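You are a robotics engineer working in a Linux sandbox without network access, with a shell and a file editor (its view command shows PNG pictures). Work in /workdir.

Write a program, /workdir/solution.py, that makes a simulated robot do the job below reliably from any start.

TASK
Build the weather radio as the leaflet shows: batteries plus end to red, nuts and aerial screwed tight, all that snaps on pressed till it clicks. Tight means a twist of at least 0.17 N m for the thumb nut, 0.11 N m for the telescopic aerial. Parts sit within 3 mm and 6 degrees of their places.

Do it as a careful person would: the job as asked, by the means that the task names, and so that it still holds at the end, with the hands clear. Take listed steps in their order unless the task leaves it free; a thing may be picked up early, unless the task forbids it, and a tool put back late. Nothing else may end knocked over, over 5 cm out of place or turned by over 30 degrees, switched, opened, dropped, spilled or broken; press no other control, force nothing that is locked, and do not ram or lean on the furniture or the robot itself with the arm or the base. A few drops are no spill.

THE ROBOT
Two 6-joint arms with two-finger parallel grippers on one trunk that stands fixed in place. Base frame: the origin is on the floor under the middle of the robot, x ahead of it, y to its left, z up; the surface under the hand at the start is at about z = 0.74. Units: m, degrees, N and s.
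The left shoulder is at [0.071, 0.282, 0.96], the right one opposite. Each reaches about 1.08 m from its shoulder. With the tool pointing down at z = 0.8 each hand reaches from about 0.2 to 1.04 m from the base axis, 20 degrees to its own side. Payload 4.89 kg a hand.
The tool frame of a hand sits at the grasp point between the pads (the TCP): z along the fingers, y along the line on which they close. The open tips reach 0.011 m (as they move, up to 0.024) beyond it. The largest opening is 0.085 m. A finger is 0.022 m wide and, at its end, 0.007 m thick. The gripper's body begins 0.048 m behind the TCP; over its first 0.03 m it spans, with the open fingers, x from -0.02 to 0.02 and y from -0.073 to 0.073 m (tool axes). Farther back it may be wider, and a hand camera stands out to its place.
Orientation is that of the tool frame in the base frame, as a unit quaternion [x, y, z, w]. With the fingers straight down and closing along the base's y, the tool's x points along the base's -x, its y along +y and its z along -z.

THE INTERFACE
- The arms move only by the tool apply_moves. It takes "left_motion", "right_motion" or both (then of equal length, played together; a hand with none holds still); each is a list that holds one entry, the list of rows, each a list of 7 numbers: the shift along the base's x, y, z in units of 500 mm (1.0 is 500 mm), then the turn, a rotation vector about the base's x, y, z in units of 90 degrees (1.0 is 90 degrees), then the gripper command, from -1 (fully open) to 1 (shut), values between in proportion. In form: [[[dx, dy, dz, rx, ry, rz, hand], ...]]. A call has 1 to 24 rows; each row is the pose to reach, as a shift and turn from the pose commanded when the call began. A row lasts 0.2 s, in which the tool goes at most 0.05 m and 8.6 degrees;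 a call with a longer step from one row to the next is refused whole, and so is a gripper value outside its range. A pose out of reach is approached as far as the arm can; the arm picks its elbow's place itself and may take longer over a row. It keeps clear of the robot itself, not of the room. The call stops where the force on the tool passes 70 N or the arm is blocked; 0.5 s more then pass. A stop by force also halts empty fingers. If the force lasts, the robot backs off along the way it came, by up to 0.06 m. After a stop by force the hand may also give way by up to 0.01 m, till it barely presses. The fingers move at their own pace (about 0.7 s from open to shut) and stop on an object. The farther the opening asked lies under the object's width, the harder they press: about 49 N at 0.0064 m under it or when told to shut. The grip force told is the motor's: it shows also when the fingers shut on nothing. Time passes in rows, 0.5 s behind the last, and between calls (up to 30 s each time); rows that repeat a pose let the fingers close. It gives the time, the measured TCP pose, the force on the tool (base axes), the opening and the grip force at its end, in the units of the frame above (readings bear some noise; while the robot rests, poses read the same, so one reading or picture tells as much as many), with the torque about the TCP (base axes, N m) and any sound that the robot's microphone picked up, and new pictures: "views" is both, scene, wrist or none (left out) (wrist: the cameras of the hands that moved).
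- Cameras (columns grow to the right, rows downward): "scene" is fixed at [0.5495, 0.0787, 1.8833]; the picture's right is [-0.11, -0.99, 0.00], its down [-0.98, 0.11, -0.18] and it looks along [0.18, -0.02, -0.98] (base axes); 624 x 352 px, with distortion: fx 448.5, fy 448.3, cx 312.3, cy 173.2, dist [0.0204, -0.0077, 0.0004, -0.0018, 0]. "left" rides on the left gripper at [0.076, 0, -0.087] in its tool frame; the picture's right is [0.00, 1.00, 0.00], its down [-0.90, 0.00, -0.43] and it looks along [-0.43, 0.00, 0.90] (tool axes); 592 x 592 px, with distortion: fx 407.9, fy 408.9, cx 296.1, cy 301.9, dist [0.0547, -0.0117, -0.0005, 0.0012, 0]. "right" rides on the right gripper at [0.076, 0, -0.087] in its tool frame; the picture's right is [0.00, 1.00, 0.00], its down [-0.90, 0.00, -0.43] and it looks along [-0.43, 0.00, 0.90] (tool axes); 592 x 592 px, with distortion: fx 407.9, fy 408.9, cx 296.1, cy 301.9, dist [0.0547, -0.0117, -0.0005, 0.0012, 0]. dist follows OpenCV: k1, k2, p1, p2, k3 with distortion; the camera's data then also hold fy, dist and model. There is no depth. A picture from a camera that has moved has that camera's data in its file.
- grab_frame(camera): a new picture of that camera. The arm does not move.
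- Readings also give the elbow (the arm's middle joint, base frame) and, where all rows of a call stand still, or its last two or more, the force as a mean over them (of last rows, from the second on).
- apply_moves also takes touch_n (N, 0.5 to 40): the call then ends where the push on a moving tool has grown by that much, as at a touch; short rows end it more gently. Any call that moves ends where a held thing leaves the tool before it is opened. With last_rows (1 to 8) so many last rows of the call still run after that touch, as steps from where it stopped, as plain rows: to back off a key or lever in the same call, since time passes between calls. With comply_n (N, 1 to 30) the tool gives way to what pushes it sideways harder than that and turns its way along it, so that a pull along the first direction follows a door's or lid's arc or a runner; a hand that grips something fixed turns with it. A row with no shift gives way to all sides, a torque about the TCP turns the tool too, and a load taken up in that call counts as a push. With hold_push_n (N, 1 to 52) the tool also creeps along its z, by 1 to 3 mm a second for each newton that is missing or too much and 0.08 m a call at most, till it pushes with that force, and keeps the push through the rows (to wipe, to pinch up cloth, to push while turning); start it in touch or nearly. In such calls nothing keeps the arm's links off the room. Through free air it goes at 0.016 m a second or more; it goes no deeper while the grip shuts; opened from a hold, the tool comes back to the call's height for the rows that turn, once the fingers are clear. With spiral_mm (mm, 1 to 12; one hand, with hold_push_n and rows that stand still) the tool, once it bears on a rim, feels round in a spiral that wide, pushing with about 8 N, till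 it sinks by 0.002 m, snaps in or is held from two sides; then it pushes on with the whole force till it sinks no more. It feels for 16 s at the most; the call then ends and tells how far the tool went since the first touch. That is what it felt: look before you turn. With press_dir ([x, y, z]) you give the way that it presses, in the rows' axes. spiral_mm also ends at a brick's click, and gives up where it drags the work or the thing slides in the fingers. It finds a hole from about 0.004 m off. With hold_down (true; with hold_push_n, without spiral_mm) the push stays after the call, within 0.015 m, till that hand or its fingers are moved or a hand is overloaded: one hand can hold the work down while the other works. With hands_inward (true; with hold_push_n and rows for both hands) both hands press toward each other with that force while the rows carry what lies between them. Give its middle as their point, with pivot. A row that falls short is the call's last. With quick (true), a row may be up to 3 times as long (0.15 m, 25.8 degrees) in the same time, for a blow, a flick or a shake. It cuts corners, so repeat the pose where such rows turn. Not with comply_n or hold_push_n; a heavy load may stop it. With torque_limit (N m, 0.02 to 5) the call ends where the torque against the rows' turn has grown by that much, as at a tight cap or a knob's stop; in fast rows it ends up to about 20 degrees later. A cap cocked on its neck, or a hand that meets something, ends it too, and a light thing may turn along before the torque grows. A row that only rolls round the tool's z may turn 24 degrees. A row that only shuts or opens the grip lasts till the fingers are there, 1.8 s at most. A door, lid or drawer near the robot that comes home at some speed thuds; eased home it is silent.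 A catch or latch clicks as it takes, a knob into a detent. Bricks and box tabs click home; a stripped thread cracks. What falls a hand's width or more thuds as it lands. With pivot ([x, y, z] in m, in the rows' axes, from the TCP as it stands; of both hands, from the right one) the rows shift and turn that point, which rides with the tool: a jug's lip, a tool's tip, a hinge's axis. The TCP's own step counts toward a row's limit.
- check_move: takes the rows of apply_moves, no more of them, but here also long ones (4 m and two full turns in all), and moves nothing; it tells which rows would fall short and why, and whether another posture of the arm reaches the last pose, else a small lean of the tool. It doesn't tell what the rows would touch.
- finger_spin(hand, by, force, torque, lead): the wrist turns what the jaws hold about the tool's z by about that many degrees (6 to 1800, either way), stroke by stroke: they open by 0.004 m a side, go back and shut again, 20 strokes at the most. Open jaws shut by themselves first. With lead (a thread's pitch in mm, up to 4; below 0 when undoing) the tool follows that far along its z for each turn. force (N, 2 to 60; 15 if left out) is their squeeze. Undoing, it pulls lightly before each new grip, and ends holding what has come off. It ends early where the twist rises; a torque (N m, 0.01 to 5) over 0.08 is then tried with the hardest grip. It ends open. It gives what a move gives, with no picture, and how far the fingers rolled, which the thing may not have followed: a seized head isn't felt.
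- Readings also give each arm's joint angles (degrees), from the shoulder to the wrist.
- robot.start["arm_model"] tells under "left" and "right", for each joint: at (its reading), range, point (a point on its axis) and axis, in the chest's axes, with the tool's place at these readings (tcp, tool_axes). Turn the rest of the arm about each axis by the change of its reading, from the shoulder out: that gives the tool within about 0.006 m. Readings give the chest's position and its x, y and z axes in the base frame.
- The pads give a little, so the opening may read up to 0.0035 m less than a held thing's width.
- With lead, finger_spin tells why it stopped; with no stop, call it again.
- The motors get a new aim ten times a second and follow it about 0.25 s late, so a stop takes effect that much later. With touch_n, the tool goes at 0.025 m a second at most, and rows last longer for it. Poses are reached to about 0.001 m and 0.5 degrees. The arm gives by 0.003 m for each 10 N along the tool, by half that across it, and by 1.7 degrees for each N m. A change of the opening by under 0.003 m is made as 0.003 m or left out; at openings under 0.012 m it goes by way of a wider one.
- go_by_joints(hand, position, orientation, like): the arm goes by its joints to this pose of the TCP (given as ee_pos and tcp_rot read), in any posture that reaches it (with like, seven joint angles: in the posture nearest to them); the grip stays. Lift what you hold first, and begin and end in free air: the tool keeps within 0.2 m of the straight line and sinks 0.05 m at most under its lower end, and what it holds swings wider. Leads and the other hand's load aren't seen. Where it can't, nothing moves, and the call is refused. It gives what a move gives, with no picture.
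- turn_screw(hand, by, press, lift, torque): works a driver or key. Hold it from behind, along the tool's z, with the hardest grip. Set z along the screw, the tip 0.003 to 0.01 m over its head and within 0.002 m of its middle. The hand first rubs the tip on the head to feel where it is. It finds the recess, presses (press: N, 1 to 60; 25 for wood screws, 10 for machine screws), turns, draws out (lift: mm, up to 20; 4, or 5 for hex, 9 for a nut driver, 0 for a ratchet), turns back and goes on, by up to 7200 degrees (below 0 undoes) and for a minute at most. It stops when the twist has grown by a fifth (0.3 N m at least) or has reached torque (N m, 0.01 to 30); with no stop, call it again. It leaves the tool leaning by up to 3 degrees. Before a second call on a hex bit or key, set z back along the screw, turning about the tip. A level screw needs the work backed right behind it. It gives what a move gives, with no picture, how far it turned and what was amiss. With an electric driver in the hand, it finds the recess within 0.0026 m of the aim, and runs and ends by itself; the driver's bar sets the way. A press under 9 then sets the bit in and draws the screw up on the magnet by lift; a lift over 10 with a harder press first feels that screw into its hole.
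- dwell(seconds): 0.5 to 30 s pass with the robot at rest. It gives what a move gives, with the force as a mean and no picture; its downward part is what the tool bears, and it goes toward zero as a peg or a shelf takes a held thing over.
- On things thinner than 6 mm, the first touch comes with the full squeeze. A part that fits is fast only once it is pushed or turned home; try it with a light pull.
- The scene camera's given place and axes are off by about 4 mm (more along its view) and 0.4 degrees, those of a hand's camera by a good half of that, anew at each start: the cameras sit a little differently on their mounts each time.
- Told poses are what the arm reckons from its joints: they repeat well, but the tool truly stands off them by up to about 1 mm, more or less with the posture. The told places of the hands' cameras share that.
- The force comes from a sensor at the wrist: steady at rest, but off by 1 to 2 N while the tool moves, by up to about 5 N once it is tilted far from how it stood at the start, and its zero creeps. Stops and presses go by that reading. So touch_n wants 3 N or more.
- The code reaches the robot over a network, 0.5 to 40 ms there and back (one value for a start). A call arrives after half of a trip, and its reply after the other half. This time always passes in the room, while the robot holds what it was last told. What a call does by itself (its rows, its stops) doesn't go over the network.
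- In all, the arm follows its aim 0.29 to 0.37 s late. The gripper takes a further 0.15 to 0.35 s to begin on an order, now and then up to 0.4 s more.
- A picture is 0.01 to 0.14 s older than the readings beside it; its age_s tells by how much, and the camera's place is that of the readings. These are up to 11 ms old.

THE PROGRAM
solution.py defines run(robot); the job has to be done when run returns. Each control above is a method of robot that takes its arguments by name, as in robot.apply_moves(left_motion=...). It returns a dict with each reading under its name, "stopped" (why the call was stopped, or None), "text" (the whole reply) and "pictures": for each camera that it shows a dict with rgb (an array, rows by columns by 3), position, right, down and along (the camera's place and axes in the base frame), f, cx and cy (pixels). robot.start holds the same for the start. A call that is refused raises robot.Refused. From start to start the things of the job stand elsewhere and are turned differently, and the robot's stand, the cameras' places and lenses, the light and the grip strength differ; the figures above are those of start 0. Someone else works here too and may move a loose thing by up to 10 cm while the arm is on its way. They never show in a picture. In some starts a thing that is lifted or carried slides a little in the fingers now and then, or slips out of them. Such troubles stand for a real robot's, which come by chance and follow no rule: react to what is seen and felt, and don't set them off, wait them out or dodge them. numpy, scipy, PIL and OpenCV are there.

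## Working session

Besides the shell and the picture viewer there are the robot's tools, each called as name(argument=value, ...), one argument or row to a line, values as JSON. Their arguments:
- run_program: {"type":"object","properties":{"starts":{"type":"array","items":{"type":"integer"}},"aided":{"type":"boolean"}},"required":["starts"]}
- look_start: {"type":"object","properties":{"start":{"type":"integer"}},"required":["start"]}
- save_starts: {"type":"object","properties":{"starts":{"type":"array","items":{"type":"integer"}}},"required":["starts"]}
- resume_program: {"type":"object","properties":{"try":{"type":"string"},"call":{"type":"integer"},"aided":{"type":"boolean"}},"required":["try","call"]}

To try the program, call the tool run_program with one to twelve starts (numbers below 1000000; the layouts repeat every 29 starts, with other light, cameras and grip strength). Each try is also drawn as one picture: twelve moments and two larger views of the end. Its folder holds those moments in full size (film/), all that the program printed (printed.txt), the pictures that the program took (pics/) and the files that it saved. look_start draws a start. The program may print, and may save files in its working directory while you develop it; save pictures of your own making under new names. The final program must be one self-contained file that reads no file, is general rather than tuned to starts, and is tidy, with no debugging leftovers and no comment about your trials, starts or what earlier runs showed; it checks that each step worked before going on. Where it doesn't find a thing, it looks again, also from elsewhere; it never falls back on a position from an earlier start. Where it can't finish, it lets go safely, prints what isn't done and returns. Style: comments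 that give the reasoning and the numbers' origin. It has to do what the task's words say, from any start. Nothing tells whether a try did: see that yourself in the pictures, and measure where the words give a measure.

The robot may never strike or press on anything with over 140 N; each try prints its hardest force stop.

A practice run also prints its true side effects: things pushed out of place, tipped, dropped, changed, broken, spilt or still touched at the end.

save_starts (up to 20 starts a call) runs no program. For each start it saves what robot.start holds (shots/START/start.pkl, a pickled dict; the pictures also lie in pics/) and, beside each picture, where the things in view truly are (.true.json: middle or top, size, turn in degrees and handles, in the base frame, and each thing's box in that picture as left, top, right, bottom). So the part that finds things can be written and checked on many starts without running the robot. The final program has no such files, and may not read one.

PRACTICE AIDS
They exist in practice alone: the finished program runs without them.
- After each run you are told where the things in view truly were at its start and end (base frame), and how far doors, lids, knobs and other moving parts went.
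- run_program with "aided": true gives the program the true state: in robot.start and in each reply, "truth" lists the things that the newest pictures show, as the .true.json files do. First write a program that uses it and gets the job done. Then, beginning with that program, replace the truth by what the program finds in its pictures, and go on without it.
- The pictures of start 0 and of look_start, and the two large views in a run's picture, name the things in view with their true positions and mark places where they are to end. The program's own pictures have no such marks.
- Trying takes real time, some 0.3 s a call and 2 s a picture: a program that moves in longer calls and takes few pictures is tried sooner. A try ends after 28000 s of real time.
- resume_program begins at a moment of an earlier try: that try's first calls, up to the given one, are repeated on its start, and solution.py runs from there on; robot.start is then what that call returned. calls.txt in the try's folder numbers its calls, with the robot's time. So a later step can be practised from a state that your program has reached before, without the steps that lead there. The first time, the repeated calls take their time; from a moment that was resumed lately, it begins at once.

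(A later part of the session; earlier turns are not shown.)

run_program(
  starts=[5001,5002,5003,5004,5005,5006,5007,5008,5009,5010,5011,5012],
  aided=false,
)

```text
start 5001: the program ran to its end; ended at 1587 s after 675 calls; force stops 0; side effects: none; picture: runs/042_start5001/film.png
truly, at the start (base frame, m): radio chassis middle [0.841, 0.071, 0.769], turned 2.0 degrees; loudspeaker middle [0.734, -0.22, 0.756], turned 52.0 degrees; dynamo middle [0.736, -0.321, 0.766], turned -145.0 degrees; tuner board middle [0.711, 0.307, 0.76], turned -86.0 degrees; radio panel middle [0.889, 0.322, 0.754], turned -97.0 degrees; ferrite rod middle [0.629, -0.041, 0.748], turned -3.0 degrees; radio battery middle [0.839, -0.234, 0.758], turned 4.0 degrees; radio battery middle [0.71, -0.444, 0.753], turned 19.0 degrees; radio battery middle [0.957, -0.099, 0.753], turned -55.0 degrees; battery lid middle [1.001, -0.302, 0.752], turned -84.0 degrees; thumb nut middle [0.637, 0.041, 0.748], turned -52.0 degrees; thumb nut middle [0.696, -0.108, 0.748], turned -142.0 degrees; telescopic aerial middle [0.636, -0.302, 0.815], turned -96.0 degrees; small knob middle [0.73, 0.196, 0.749], turned 41.0 degrees; small knob middle [0.753, -0.099, 0.749], turned -103.0 degrees; tuning knob middle [0.885, -0.058, 0.749], turned -41.0 degrees
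truly, at the end (base frame, m): radio chassis middle [0.775, 0.087, 0.769], turned 1.0 degrees; radio panel middle [0.736, 0.086, 0.796], turned 1.0 degrees; battery lid middle [0.876, 0.09, 0.789], turned 1.0 degrees; thumb nut middle [0.653, 0.074, 0.794], turned -36.0 degrees; thumb nut middle [0.82, 0.075, 0.794], turned -156.0 degrees; telescopic aerial middle [0.651, 0.147, 0.853], turned -74.0 degrees; small knob middle [0.681, 0.039, 0.796], turned 72.0 degrees; small knob middle [0.724, 0.04, 0.796], turned -87.0 degrees; tuning knob middle [0.774, 0.042, 0.796], turned -39.0 degrees; winding crank middle [0.806, 0.123, 0.802], turned 0.0 degrees; lamp dome middle [0.821, 0.03, 0.799], turned 79.0 degrees; parts rest middle [0.642, -0.244, 0.75], turned -96.0 degrees; check valve middle [0.68, -0.675, 0.751], turned -90.0 degrees; pump knob middle [0.76, -0.58, 0.754], turned -90.0 degrees
Trouble: the battery slipped out of the fingers.
The radio is built.

start 5002: the program ran to its end; ended at 1682 s after 702 calls; force stops 0; side effects: none; picture: runs/042_start5002/film.png
truly, at the start (base frame, m): radio chassis middle [0.898, -0.03, 0.769], turned -92.0 degrees; loudspeaker middle [0.752, -0.103, 0.756], turned -81.0 degrees; dynamo middle [0.788, -0.376, 0.766], turned 105.0 degrees; tuner board middle [0.76, 0.288, 0.76], turned 90.0 degrees; radio panel middle [0.952, 0.295, 0.754], turned -74.0 degrees; ferrite rod middle [0.771, -0.292, 0.748], turned 5.0 degrees; radio battery middle [1.021, 0.037, 0.753], turned -76.0 degrees; radio battery middle [0.925, -0.319, 0.758], turned -83.0 degrees; radio battery middle [0.861, -0.433, 0.753], turned -152.0 degrees; battery lid middle [1.085, -0.335, 0.752], turned 174.0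 degrees; thumb nut middle [0.773, -0.033, 0.748], turned -153.0 degrees; thumb nut middle [0.714, -0.008, 0.748], turned 14.0 degrees; telescopic aerial middle [0.688, -0.317, 0.815], turned -86.0 degrees; small knob middle [0.666, 0.306, 0.749], turned -179.0 degrees; small knob middle [0.68, 0.113, 0.749], turned 21.0 degrees; tuning knob middle [0.647, 0.02, 0.749], turned -151.0 degrees
truly, at the end (base frame, m): radio chassis middle [0.828, -0.028, 0.769], turned -77.0 degrees; radio panel middle [0.818, 0.009, 0.796], turned -76.0 degrees; battery lid middle [0.851, -0.127, 0.789], turned -77.0 degrees; thumb nut middle [0.789, 0.088, 0.794], turned -151.0 degrees; thumb nut middle [0.826, -0.075, 0.794], turned 13.0 degrees; telescopic aerial middle [0.86, 0.105, 0.853], turned 124.0 degrees; small knob middle [0.771, 0.011, 0.796], turned 119.0 degrees; small knob middle [0.761, 0.053, 0.796], turned 79.0 degrees; tuning knob middle [0.783, -0.037, 0.796], turned -108.0 degrees; winding crank middle [0.87, -0.05, 0.802], turned -77.0 degrees; lamp dome middle [0.781, -0.085, 0.799], turned 106.0 degrees; parts rest middle [0.684, -0.259, 0.75], turned -86.0 degrees
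The radio is built.

start 5003: the program ran to its end; ended at 1437 s after 569 calls; force stops 0; side effects: none; picture: runs/042_start5003/film.png
truly, at the start (base frame, m): radio chassis middle [0.802, -0.034, 0.769], turned -94.0 degrees; loudspeaker middle [0.738, -0.267, 0.756], turned -93.0 degrees; dynamo middle [0.94, -0.245, 0.766], turned 26.0 degrees; tuner board middle [0.68, 0.347, 0.76], turned -170.0 degrees; radio panel middle [0.861, 0.24, 0.754], turned -92.0 degrees; ferrite rod middle [0.649, -0.471, 0.748], turned 46.0 degrees; radio battery middle [0.811, -0.465, 0.753], turned 15.0 degrees; radio battery middle [0.64, -0.006, 0.753], turned 110.0 degrees; radio battery middle [0.729, -0.382, 0.753], turned -78.0 degrees; battery lid middle [1.039, -0.381, 0.752], turned 5.0 degrees; thumb nut middle [0.727, 0.19, 0.748], turned -176.0 degrees; thumb nut middle [0.621, -0.071, 0.748], turned -48.0 degrees; telescopic aerial middle [0.636, -0.398, 0.815], turned -99.0 degrees; small knob middle [0.939, 0.1, 0.749], turned 72.0 degrees; small knob middle [0.636, -0.142, 0.749], turned 94.0 degrees; tuning knob middle [0.657, 0.256, 0.749], turned -126.0 degrees
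truly, at the end (base frame, m): radio chassis middle [0.796, -0.035, 0.769], turned -95.0 degrees; radio panel middle [0.8, 0.003, 0.796], turned -95.0 degrees; battery lid middle [0.787, -0.136, 0.789], turned 85.0 degrees; thumb nut middle [0.796, 0.088, 0.794], turned 167.0 degrees; thumb nut middle [0.779, -0.078, 0.794], turned -68.0 degrees; telescopic aerial middle [0.869, 0.081, 0.853], turned 126.0 degrees; small knob middle [0.756, 0.021, 0.796], turned 22.0 degrees; small knob middle [0.759, 0.063, 0.796], turned 104.0 degrees; tuning knob middle [0.751, -0.029, 0.796], turned 153.0 degrees; winding crank middle [0.83, -0.069, 0.802], turned -96.0 degrees; lamp dome middle [0.735, -0.075, 0.799], turned 17.0 degrees; parts rest middle [0.645, -0.341, 0.75], turned -99.0 degrees
The radio is built.

start 5004: the program ran to its end; ended at 1562 s after 652 calls; force stops 0; side effects: none; picture: runs/042_start5004/film.png
truly, at the start (base frame, m): radio chassis middle [0.806, -0.031, 0.769], turned -88.0 degrees; loudspeaker middle [0.958, -0.17, 0.756], turned -54.0 degrees; dynamo middle [0.683, -0.129, 0.766], turned 88.0 degrees; tuner board middle [0.659, 0.274, 0.76], turned -59.0 degrees; radio panel middle [0.884, 0.26, 0.754], turned -86.0 degrees; ferrite rod middle [0.817, -0.336, 0.754], turned -74.0 degrees; radio battery middle [0.958, -0.256, 0.753], turned -168.0 degrees; radio battery middle [0.94, -0.066, 0.753], turned -91.0 degrees; radio battery middle [0.773, -0.437, 0.753], turned 162.0 degrees; battery lid middle [0.966, -0.422, 0.752], turned -169.0 degrees; thumb nut middle [0.719, -0.278, 0.748], turned 65.0 degrees; thumb nut middle [0.699, -0.21, 0.748], turned 35.0 degrees; telescopic aerial middle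 [0.645, -0.413, 0.815], turned -87.0 degrees; small knob middle [0.755, 0.158, 0.749], turned -57.0 degrees; small knob middle [0.647, 0.008, 0.749], turned 64.0 degrees; tuning knob middle [0.619, -0.115, 0.749], turned -3.0 degrees
truly, at the end (base frame, m): radio chassis middle [0.805, -0.03, 0.769], turned -88.0 degrees; radio panel middle [0.804, 0.009, 0.796], turned -88.0 degrees; battery lid middle [0.809, -0.131, 0.789], turned -88.0 degrees; thumb nut middle [0.79, 0.092, 0.794], turned 87.0 degrees; thumb nut middle [0.794, -0.075, 0.794], turned 40.0 degrees; telescopic aerial middle [0.863, 0.094, 0.853], turned 143.0 degrees; small knob middle [0.758, 0.02, 0.796], turned -55.0 degrees; small knob middle [0.756, 0.063, 0.796], turned 127.0 degrees; tuning knob middle [0.76, -0.03, 0.796], turned 45.0 degrees; winding crank middle [0.842, -0.06, 0.802], turned -88.0 degrees; lamp dome middle [0.749, -0.077, 0.799], turned -103.0 degrees; parts rest middle [0.642, -0.355, 0.75], turned -87.0 degrees
Trouble: the lid slipped out of the fingers.
Trouble: the bulb does not go into its place.
The radio is built.

start 5005: the program ran to its end; ended at 1568 s after 641 calls; force stops 0; side effects: none; picture: runs/042_start5005/film.png
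truly, at the start (base frame, m): radio chassis middle [0.858, -0.089, 0.769], turned -88.0 degrees; loudspeaker middle [0.701, -0.19, 0.756], turned 73.0 degrees; dynamo middle [0.89, -0.52, 0.766], turned 0.0 degrees; tuner board middle [0.755, 0.184, 0.76], turned -91.0 degrees; radio panel middle [0.947, 0.239, 0.754], turned 11.0 degrees; ferrite rod middle [0.729, -0.102, 0.748], turned -129.0 degrees; radio battery middle [1.015, -0.27, 0.753], turned -110.0 degrees; radio battery middle [1.033, -0.157, 0.753], turned 127.0 degrees; radio battery middle [1.014, -0.383, 0.753], turned -89.0 degrees; battery lid middle [1.073, -0.414, 0.752], turned 10.0 degrees; thumb nut middle [0.704, -0.074, 0.748], turned 136.0 degrees; thumb nut middle [0.782, -0.477, 0.748], turned -12.0 degrees; telescopic aerial middle [0.758, -0.383, 0.815], turned -89.0 degrees; small knob middle [0.688, 0.119, 0.749], turned 162.0 degrees; small knob middle [0.666, 0.2, 0.749], turned 23.0 degrees; tuning knob middle [0.73, 0.047, 0.749], turned 117.0 degrees
truly, at the end (base frame, m): radio chassis middle [0.83, -0.049, 0.769], turned -78.0 degrees; radio panel middle [0.821, -0.012, 0.796], turned -78.0 degrees; battery lid middle [0.851, -0.148, 0.789], turned -77.0 degrees; thumb nut middle [0.793, 0.068, 0.794], turned 122.0 degrees; thumb nut middle [0.827, -0.096, 0.794], turned 13.0 degrees; telescopic aerial middle [0.864, 0.083, 0.853], turned 136.0 degrees; small knob middle [0.765, 0.034, 0.796], turned -142.0 degrees; small knob middle [0.774, -0.008, 0.796], turned 5.0 degrees; tuning knob middle [0.785, -0.057, 0.796], turned 69.0 degrees; winding crank middle [0.872, -0.072, 0.802], turned -73.0 degrees; lamp dome middle [0.782, -0.105, 0.799], turned -106.0 degrees
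The radio is built.

start 5006: the program ran to its end; ended at 1511 s after 588 calls; force stops 0; side effects: none; picture: runs/042_start5006/film.png
truly, at the start (base frame, m): radio chassis middle [0.802, -0.004, 0.769], turned -89.0 degrees; loudspeaker middle [0.694, -0.427, 0.756], turned -56.0 degrees; dynamo middle [0.738, -0.296, 0.766], turned 167.0 degrees; tuner board middle [0.701, 0.283, 0.76], turned -66.0 degrees; radio panel middle [0.901, 0.311, 0.754], turned -76.0 degrees; ferrite rod middle [0.597, -0.374, 0.748], turned 86.0 degrees; radio battery middle [0.751, -0.401, 0.753], turned -63.0 degrees; radio battery middle [1.078, -0.282, 0.753], turned 80.0 degrees; radio battery middle [0.708, -0.229, 0.753], turned -93.0 degrees; battery lid middle [0.972, -0.298, 0.752], turned -10.0 degrees; thumb nut middle [0.662, 0.035, 0.748], turned -44.0 degrees; thumb nut middle [0.681, -0.14, 0.748], turned -157.0 degrees; telescopic aerial middle [0.648, -0.328, 0.815], turned -90.0 degrees; small knob middle [0.939, -0.034, 0.749], turned 89.0 degrees; small knob middle [0.967, 0.102, 0.749], turned 166.0 degrees; tuning knob middle [0.753, -0.195, 0.749], turned -98.0 degrees
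truly, at the end (base frame, m): radio chassis middle [0.802, -0.003, 0.769], turned -89.0 degrees; radio panel middle [0.801, 0.036, 0.796], turned -89.0 degrees; battery lid middle [0.804, -0.104, 0.789], turned -89.0 degrees; thumb nut middle [0.789, 0.119, 0.794], turned -44.0 degrees; thumb nut middle [0.79, -0.048, 0.794], turned -155.0 degrees; telescopic aerial middle [0.862, 0.12, 0.853], turned -128.0 degrees; small knob middle [0.755, 0.049, 0.796], turned 0.0 degrees; small knob middle [0.755, 0.092, 0.796], turned -163.0 degrees; tuning knob middle [0.756, -0.001, 0.796], turned 17.0 degrees; winding crank middle [0.838, -0.033, 0.802], turned -88.0 degrees; lamp dome middle [0.745, -0.048, 0.799], turned -48.0 degrees; parts rest middle [0.648, -0.27, 0.75], turned -90.0 degrees; check valve middle [0.68, -0.675, 0.751], turned -90.0 degrees; pump knob middle [0.76, -0.58, 0.754], turned -90.0 degrees
Trouble: the thumb nut is not where it was.
The radio is built.

start 5007: the program ran to its end; ended at 1514 s after 594 calls; force stops 0; side effects: none; picture: runs/042_start5007/film.png
truly, at the start (base frame, m): radio chassis middle [0.815, 0.095, 0.769], turned -90.0 degrees; loudspeaker middle [0.767, -0.328, 0.756], turned 2.0 degrees; dynamo middle [0.737, -0.172, 0.766], turned 54.0 degrees; tuner board middle [0.687, 0.386, 0.76], turned -76.0 degrees; radio panel middle [0.921, 0.371, 0.754], turned -95.0 degrees; ferrite rod middle [0.752, -0.109, 0.748], turned 179.0 degrees; radio battery middle [0.739, -0.263, 0.753], turned 22.0 degrees; radio battery middle [0.84, -0.166, 0.758], turned 0.0 degrees; radio battery middle [0.876, -0.344, 0.753], turned -24.0 degrees; battery lid middle [1.009, -0.193, 0.752], turned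 67.0 degrees; thumb nut middle [0.974, 0.132, 0.748], turned 165.0 degrees; thumb nut middle [0.667, 0.0, 0.748], turned -137.0 degrees; telescopic aerial middle [0.648, -0.228, 0.815], turned -90.0 degrees; small knob middle [0.66, -0.056, 0.749], turned -25.0 degrees; small knob middle [0.963, 0.083, 0.749], turned -79.0 degrees; tuning knob middle [0.697, 0.084, 0.749], turned -176.0 degrees
truly, at the end (base frame, m): radio chassis middle [0.815, 0.096, 0.769], turned -90.0 degrees; radio panel middle [0.816, 0.136, 0.796], turned -90.0 degrees; battery lid middle [0.816, -0.005, 0.789], turned 90.0 degrees; thumb nut middle [0.803, 0.051, 0.794], turned -179.0 degrees; thumb nut middle [0.804, 0.218, 0.794], turned -119.0 degrees; telescopic aerial middle [0.877, 0.219, 0.853], turned -51.0 degrees; small knob middle [0.77, 0.191, 0.796], turned 37.0 degrees; small knob middle [0.77, 0.148, 0.796], turned -122.0 degrees; tuning knob middle [0.77, 0.098, 0.796], turned 122.0 degrees; winding crank middle [0.852, 0.065, 0.802], turned -88.0 degrees; lamp dome middle [0.758, 0.052, 0.799], turned 10.0 degrees; check valve middle [0.68, -0.575, 0.751], turned -90.0 degrees; pump knob middle [0.76, -0.48, 0.754], turned -90.0 degrees; gasket middle [0.675, -0.675, 0.757], turned -90.0 degrees
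Trouble: the battery slipped out of the fingers.
Trouble: the aerial is not where it was.
The radio is built.

start 5008: the program ran to its end; ended at 2058 s after 871 calls; force stops 0; side effects: none; picture: runs/042_start5008/film.png
truly, at the start (base frame, m): radio chassis middle [0.81, 0.087, 0.769], turned -88.0 degrees; loudspeaker middle [0.932, -0.264, 0.756], turned -59.0 degrees; dynamo middle [0.712, -0.363, 0.766], turned -71.0 degrees; tuner board middle [0.738, 0.405, 0.76], turned 83.0 degrees; radio panel middle [0.885, 0.39, 0.754], turned -84.0 degrees; ferrite rod middle [0.759, -0.202, 0.748], turned -21.0 degrees; radio battery middle [0.952, 0.212, 0.753], turned 148.0 degrees; radio battery middle [0.737, -0.272, 0.753], turned 165.0 degrees; radio battery middle [0.849, -0.301, 0.753], turned -163.0 degrees; battery lid middle [0.968, -0.111, 0.752], turned 174.0 degrees; thumb nut middle [0.95, 0.008, 0.748], turned 42.0 degrees; thumb nut middle [0.631, 0.012, 0.748], turned -58.0 degrees; telescopic aerial middle [0.675, -0.201, 0.815], turned -78.0 degrees; small knob middle [0.717, 0.287, 0.749], turned -35.0 degrees; small knob middle [0.959, 0.122, 0.749], turned -99.0 degrees; tuning knob middle [0.631, 0.106, 0.749], turned 50.0 degrees
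truly, at the end (base frame, m): radio chassis middle [0.81, 0.088, 0.769], turned -87.0 degrees; radio panel middle [0.808, 0.127, 0.796], turned -87.0 degrees; battery lid middle [0.814, -0.014, 0.789], turned -87.0 degrees; thumb nut middle [0.793, 0.209, 0.794], turned 48.0 degrees; thumb nut middle [0.799, 0.042, 0.794], turned -169.0 degrees; telescopic aerial middle [0.866, 0.213, 0.853], turned -75.0 degrees; small knob middle [0.759, 0.181, 0.796], turned -1.0 degrees; small knob middle [0.762, 0.138, 0.796], turned -9.0 degrees; tuning knob middle [0.764, 0.088, 0.796], turned -7.0 degrees; winding crank middle [0.847, 0.059, 0.802], turned -88.0 degrees; lamp dome middle [0.754, 0.041, 0.799], turned 91.0 degrees; check valve middle [0.68, -0.575, 0.751], turned -90.0 degrees; pump knob middle [0.76, -0.48, 0.754], turned -90.0 degrees; gasket middle [0.675, -0.675, 0.757], turned -90.0 degrees
Trouble: the thumb nut slipped out of the fingers.
Trouble: the thumb nut does not go into its place.
Trouble: the small knob slipped out of the fingers.
Trouble: the small knob does not go into its place.
Trouble: the small knob slipped out of the fingers.
Trouble: the small knob does not go into its place.
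Trouble: something lies where the bulb was to be put.
The radio is built.

start 5009: the program ran to its end; ended at 1731 s after 696 calls; force stops 0; side effects: none; picture: runs/042_start5009/film.png
truly, at the start (base frame, m): radio chassis middle [0.802, -0.001, 0.769], turned -89.0 degrees; loudspeaker middle [0.806, -0.408, 0.756], turned 104.0 degrees; dynamo middle [0.646, 0.051, 0.766], turned 66.0 degrees; tuner board middle [0.668, 0.399, 0.76], turned -1.0 degrees; radio panel middle [0.92, 0.311, 0.754], turned -91.0 degrees; ferrite rod middle [0.661, -0.399, 0.748], turned -9.0 degrees; radio battery middle [0.944, -0.072, 0.753], turned -70.0 degrees; radio battery middle [0.99, -0.186, 0.753], turned 96.0 degrees; radio battery middle [0.755, -0.232, 0.753], turned -142.0 degrees; battery lid middle [1.0, -0.32, 0.752], turned -121.0 degrees; thumb nut middle [0.955, 0.019, 0.748], turned -150.0 degrees; thumb nut middle [0.724, -0.354, 0.748], turned -155.0 degrees; telescopic aerial middle [0.631, -0.306, 0.815], turned -105.0 degrees; small knob middle [1.009, 0.063, 0.749], turned 74.0 degrees; small knob middle [0.729, 0.301, 0.749], turned -78.0 degrees; tuning knob middle [0.76, 0.191, 0.749], turned -23.0 degrees
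truly, at the end (base frame, m): radio chassis middle [0.802, 0.001, 0.769], turned -89.0 degrees; radio panel middle [0.802, 0.04, 0.796], turned -89.0 degrees; battery lid middle [0.804, -0.101, 0.789], turned -89.0 degrees; thumb nut middle [0.79, -0.045, 0.794], turned 101.0 degrees; thumb nut middle [0.79, 0.122, 0.794], turned -98.0 degrees; telescopic aerial middle [0.863, 0.123, 0.853], turned -118.0 degrees; small knob middle [0.756, 0.052, 0.796], turned 60.0 degrees; small knob middle [0.755, 0.095, 0.796], turned -47.0 degrees; tuning knob middle [0.756, 0.002, 0.796], turned -40.0 degrees; winding crank middle [0.839, -0.03, 0.802], turned -89.0 degrees; lamp dome middle [0.745, -0.045, 0.799], turned 118.0 degrees; parts rest middle [0.646, -0.25, 0.75], turned -104.0 degrees; check valve middle [0.68, -0.675, 0.751], turned -90.0 degrees; pump knob middle [0.76, -0.58, 0.754], turned -90.0 degrees
Trouble: the ferrite rod is not where it was.
Trouble: the ferrite rod slipped out of the fingers.
Trouble: the thumb nut slipped out of the fingers.
The radio is built.

start 5010: the program ran to its end; ended at 1836 s after 733 calls; force stops 0; side effects: none; picture: runs/042_start5010/film.png
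truly, at the start (base frame, m): radio chassis middle [0.868, 0.085, 0.769], turned -89.0 degrees; loudspeaker middle [0.815, -0.344, 0.756], turned 58.0 degrees; dynamo middle [0.697, -0.288, 0.766], turned -17.0 degrees; tuner board middle [0.74, 0.196, 0.76], turned 84.0 degrees; radio panel middle [0.929, 0.411, 0.754], turned -154.0 degrees; ferrite rod middle [0.657, 0.089, 0.748], turned -112.0 degrees; radio battery middle [0.794, -0.116, 0.753], turned -86.0 degrees; radio battery middle [1.011, -0.021, 0.753], turned 19.0 degrees; radio battery middle [0.796, -0.227, 0.753], turned -143.0 degrees; battery lid middle [1.099, -0.213, 0.752], turned -113.0 degrees; thumb nut middle [0.727, 0.34, 0.748], turned -65.0 degrees; thumb nut middle [0.711, 0.062, 0.748], turned -16.0 degrees; telescopic aerial middle [0.692, -0.212, 0.815], turned -95.0 degrees; small knob middle [1.028, 0.182, 0.749], turned -151.0 degrees; small knob middle [0.983, 0.078, 0.749], turned 22.0 degrees; tuning knob middle [0.707, 0.003, 0.749], turned -6.0 degrees
truly, at the end (base frame, m): radio chassis middle [0.822, 0.123, 0.769], turned -88.0 degrees; radio panel middle [0.82, 0.162, 0.796], turned -88.0 degrees; battery lid middle [0.826, 0.022, 0.789], turned -87.0 degrees; thumb nut middle [0.806, 0.245, 0.794], turned -74.0 degrees; thumb nut middle [0.811, 0.078, 0.794], turned -48.0 degrees; telescopic aerial middle [0.692, -0.212, 0.815], turned -95.0 degrees; small knob middle [0.773, 0.216, 0.796], turned -89.0 degrees; small knob middle [0.774, 0.173, 0.796], turned 38.0 degrees; tuning knob middle [0.775, 0.123, 0.796], turned -61.0 degrees; winding crank middle [0.86, 0.094, 0.802], turned -87.0 degrees; alert lamp middle [0.819, 0.178, 0.793], turned -63.0 degrees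; lamp dome middle [0.667, 0.185, 0.753], turned 105.0 degrees; check valve middle [0.73, -0.575, 0.751], turned -90.0 degrees
Trouble: the battery is not where it was.
Trouble: the lid is not where it was.
Trouble: the bulb slipped out of the fingers.
Trouble: no hand can bring the bulb to its place.
Trouble: no hand can bring the bulb to its place.
Trouble: no hand can bring the bulb to its place.
Trouble: no hand can bring the bulb to its place.
Trouble: no hand can bring the bulb to its place.
Trouble: no hand can bring the bulb to its place.
Trouble: no hand can bring the bulb to its place.
Trouble: no hand can bring the bulb to its place.
Trouble: no hand can bring the bulb to its place.
Trouble: no hand can bring the bulb to its place.
Trouble: no hand can bring the bulb to its place.
Not done: bulb, cap, aerial

start 5011: the program ran to its end; ended at 1568 s after 624 calls; force stops 0; side effects: none; picture: runs/042_start5011/film.png
truly, at the start (base frame, m): radio chassis middle [0.815, -0.105, 0.769], turned -90.0 degrees; loudspeaker middle [0.947, -0.173, 0.756], turned 120.0 degrees; dynamo middle [0.905, -0.532, 0.766], turned 163.0 degrees; tuner board middle [0.957, -0.021, 0.76], turned 101.0 degrees; radio panel middle [0.789, 0.235, 0.754], turned -92.0 degrees; ferrite rod middle [0.632, -0.243, 0.748], turned 123.0 degrees; radio battery middle [0.781, -0.512, 0.753], turned 135.0 degrees; radio battery middle [0.779, -0.293, 0.753], turned 72.0 degrees; radio battery middle [0.665, -0.541, 0.753], turned -142.0 degrees; battery lid middle [1.051, -0.43, 0.752], turned -79.0 degrees; thumb nut middle [0.607, -0.104, 0.748], turned -86.0 degrees; thumb nut middle [0.693, -0.145, 0.748], turned -106.0 degrees; telescopic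 aerial middle [0.688, -0.427, 0.815], turned -89.0 degrees; small knob middle [0.613, -0.15, 0.749], turned 88.0 degrees; small knob middle [0.913, 0.165, 0.749], turned 29.0 degrees; tuning knob middle [0.679, -0.036, 0.749], turned 70.0 degrees
truly, at the end (base frame, m): radio chassis middle [0.797, -0.044, 0.769], turned -91.0 degrees; radio panel middle [0.798, -0.005, 0.796], turned -91.0 degrees; battery lid middle [0.796, -0.146, 0.789], turned -91.0 degrees; thumb nut middle [0.784, -0.089, 0.794], turned -117.0 degrees; thumb nut middle [0.788, 0.078, 0.794], turned -94.0 degrees; telescopic aerial middle [0.861, 0.077, 0.853], turned 150.0 degrees; small knob middle [0.753, 0.009, 0.796], turned 27.0 degrees; small knob middle [0.754, 0.052, 0.796], turned 73.0 degrees; tuning knob middle [0.751, -0.041, 0.796], turned 114.0 degrees; winding crank middle [0.832, -0.075, 0.802], turned -98.0 degrees; lamp dome middle [0.739, -0.088, 0.799], turned -150.0 degrees; parts rest middle [0.687, -0.369, 0.75], turned -89.0 degrees
Trouble: the loudspeaker slipped out of the fingers.
The radio is built.

start 5012: the program ran to its end; ended at 1401 s after 562 calls; force stops 0; side effects: none; picture: runs/042_start5012/film.png
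truly, at the start (base frame, m): radio chassis middle [0.815, -0.005, 0.769], turned -90.0 degrees; loudspeaker middle [0.73, -0.424, 0.756], turned -35.0 degrees; dynamo middle [0.816, -0.454, 0.766], turned 59.0 degrees; tuner board middle [0.737, 0.222, 0.76], turned -96.0 degrees; radio panel middle [0.885, 0.297, 0.754], turned -82.0 degrees; ferrite rod middle [0.708, -0.096, 0.748], turned -78.0 degrees; radio battery middle [0.94, 0.04, 0.753], turned -95.0 degrees; radio battery middle [0.848, -0.279, 0.758], turned 1.0 degrees; radio battery middle [0.777, -0.213, 0.753], turned 80.0 degrees; battery lid middle [1.043, -0.316, 0.752], turned 3.0 degrees; thumb nut middle [0.675, 0.253, 0.748], turned 26.0 degrees; thumb nut middle [0.652, -0.431, 0.748], turned -111.0 degrees; telescopic aerial middle [0.667, -0.346, 0.815], turned -103.0 degrees; small knob middle [0.674, 0.141, 0.749], turned -90.0 degrees; small knob middle [0.979, -0.146, 0.749], turned 105.0 degrees; tuning knob middle [0.656, 0.034, 0.749], turned -126.0 degrees
truly, at the end (base frame, m): radio chassis middle [0.814, -0.004, 0.769], turned -90.0 degrees; radio panel middle [0.814, 0.034, 0.796], turned -90.0 degrees; battery lid middle [0.813, -0.106, 0.789], turned 90.0 degrees; thumb nut middle [0.804, 0.118, 0.794], turned -3.0 degrees; thumb nut middle [0.801, -0.049, 0.794], turned -97.0 degrees; telescopic aerial middle [0.877, 0.117, 0.853], turned 141.0 degrees; small knob middle [0.769, 0.091, 0.796], turned -44.0 degrees; small knob middle [0.769, 0.048, 0.796], turned 29.0 degrees; tuning knob middle [0.768, -0.002, 0.796], turned 172.0 degrees; winding crank middle [0.849, -0.036, 0.802], turned -91.0 degrees; lamp dome middle [0.755, -0.049, 0.799], turned 137.0 degrees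; parts rest middle [0.68, -0.289, 0.75], turned -103.0 degrees; check valve middle [0.68, -0.675, 0.751], turned -90.0 degrees; pump knob middle [0.76, -0.58, 0.754], turned -90.0 degrees
The radio is built.
```

```bash
cd /workdir; md5sum solution.py dev/final_v1.py; wc -l solution.py; ls runs | tail -15; ls runs/042_start5010 runs/042_start5010/pics | tail -40; cat runs/042_start5010/printed.txt
```

```text
1c8da535e7a32951dc110703fbd32629  solution.py
1c8da535e7a32951dc110703fbd32629  dev/final_v1.py
2022 solution.py
041_start261
041_start267
041_start275
042_start5001
042_start5002
042_start5003
042_start5004
042_start5005
042_start5006
042_start5007
042_start5008
042_start5009
042_start5010
042_start5011
042_start5012
753_left.json
753_left.png
755_left.json
755_left.png
757_left.json
757_left.png
759_left.json
759_left.png
761_left.json
761_left.png
763_left.json
763_left.png
765_left.json
765_left.png
767_left.json
767_left.png
769_left.json
769_left.png
771_left.json
771_left.png
773_left.json
773_left.png
775_left.json
775_left.png
777_left.json
777_left.png
780_left.json
780_left.png
782_left.json
782_left.png
784_left.json
784_left.png
786_left.json
786_left.png
788_left.json
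788_left.png
790_left.json
790_left.png
792_left.json
792_left.png
Trouble: the battery is not where it was.
Trouble: the lid is not where it was.
Trouble: the bulb slipped out of the fingers.
Trouble: no hand can bring the bulb to its place.
Trouble: no hand can bring the bulb to its place.
Trouble: no hand can bring the bulb to its place.
Trouble: no hand can bring the bulb to its place.
Trouble: no hand can bring the bulb to its place.
Trouble: no hand can bring the bulb to its place.
Trouble: no hand can bring the bulb to its place.
Trouble: no hand can bring the bulb to its place.
Trouble: no hand can bring the bulb to its place.
Trouble: no hand can bring the bulb to its place.
Trouble: no hand can bring the bulb to its place.
Not done: bulb, cap, aerial
```

```bash
cd /workdir; ls runs/042_start5010 runs/042_start5010/film; ls runs/042_start5010/pics | grep -v json | wc -l; grep -n "" runs/042_start5010/calls.txt | tail -60 | cut -c1-200; wc -l src/*.py
```

```text
runs/042_start5010:
calls.txt
film
film.png
pics
printed.txt
solution.py

runs/042_start5010/film:
00_0s.png
01_39s.png
02_128s.png
03_181s.png
04_255s.png
05_392s.png
06_537s.png
07_879s.png
08_1101s.png
09_1286s.png
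10_1601s.png
11_1836s.png
214
674:674 1628.6 s apply_moves
675:675 1629.4 s apply_moves
676:676 1635.4 s apply_moves
677:677 1636.4 s apply_moves
678:678 1641.3 s apply_moves
679:679 1642.2 s apply_moves
680:680 1648.8 s apply_moves
681:681 1649.7 s apply_moves
682:682 1654.6 s apply_moves
683:683 1655.4 s apply_moves
684:684 1662.2 s apply_moves
685:685 1663.0 s apply_moves
686:686 1667.7 s apply_moves
687:687 1668.5 s apply_moves
688:688 1674.7 s apply_moves
689:689 1678.3 s apply_moves
690:690 1679.2 s apply_moves
691:691 1683.9 s apply_moves
692:692 1684.8 s apply_moves
693:693 1692.8 s apply_moves
694:694 1693.6 s apply_moves
695:695 1698.3 s apply_moves
696:696 1699.2 s apply_moves
697:697 1708.2 s apply_moves
698:698 1709.1 s apply_moves
699:699 1713.8 s apply_moves
700:700 1714.7 s apply_moves
701:701 1722.4 s apply_moves
702:702 1723.2 s apply_moves
703:703 1728.0 s apply_moves
704:704 1728.8 s apply_moves
705:705 1736.8 s apply_moves
706:706 1737.6 s apply_moves
707:707 1742.4 s apply_moves
708:708 1743.3 s apply_moves
709:709 1751.6 s apply_moves
710:710 1752.4 s apply_moves
711:711 1757.3 s apply_moves
712:712 1758.2 s apply_moves
713:713 1766.5 s apply_moves
714:714 1767.3 s apply_moves
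715:715 1772.0 s apply_moves
716:716 1772.9 s apply_moves
717:717 1781.4 s apply_moves
718:718 1782.2 s apply_moves
719:719 1787.0 s apply_moves
720:720 1787.8 s apply_moves
721:721 1796.4 s apply_moves
722:722 1797.2 s apply_moves
723:723 1801.9 s apply_moves
724:724 1802.8 s apply_moves
725:725 1811.4 s apply_moves
726:726 1812.2 s apply_moves
727:727 1817.0 s apply_moves
728:728 1817.8 s apply_moves
729:729 1826.2 s apply_moves
730:730 1827.0 s apply_moves
731:731 1831.7 s apply_moves
732:732 1832.6 s apply_moves
733:733 1835.9 s apply_moves
    75 src/a_head.py
   132 src/b_shape.py
   251 src/c_view.py
    65 src/d_parts.py
   188 src/e_arm.py
   178 src/f_kinds.py
   138 src/g_find.py
   152 src/h_bench.py
   167 src/i_plan.py
   284 src/j_eyes.py
   392 src/k_job.py
  2022 total
```

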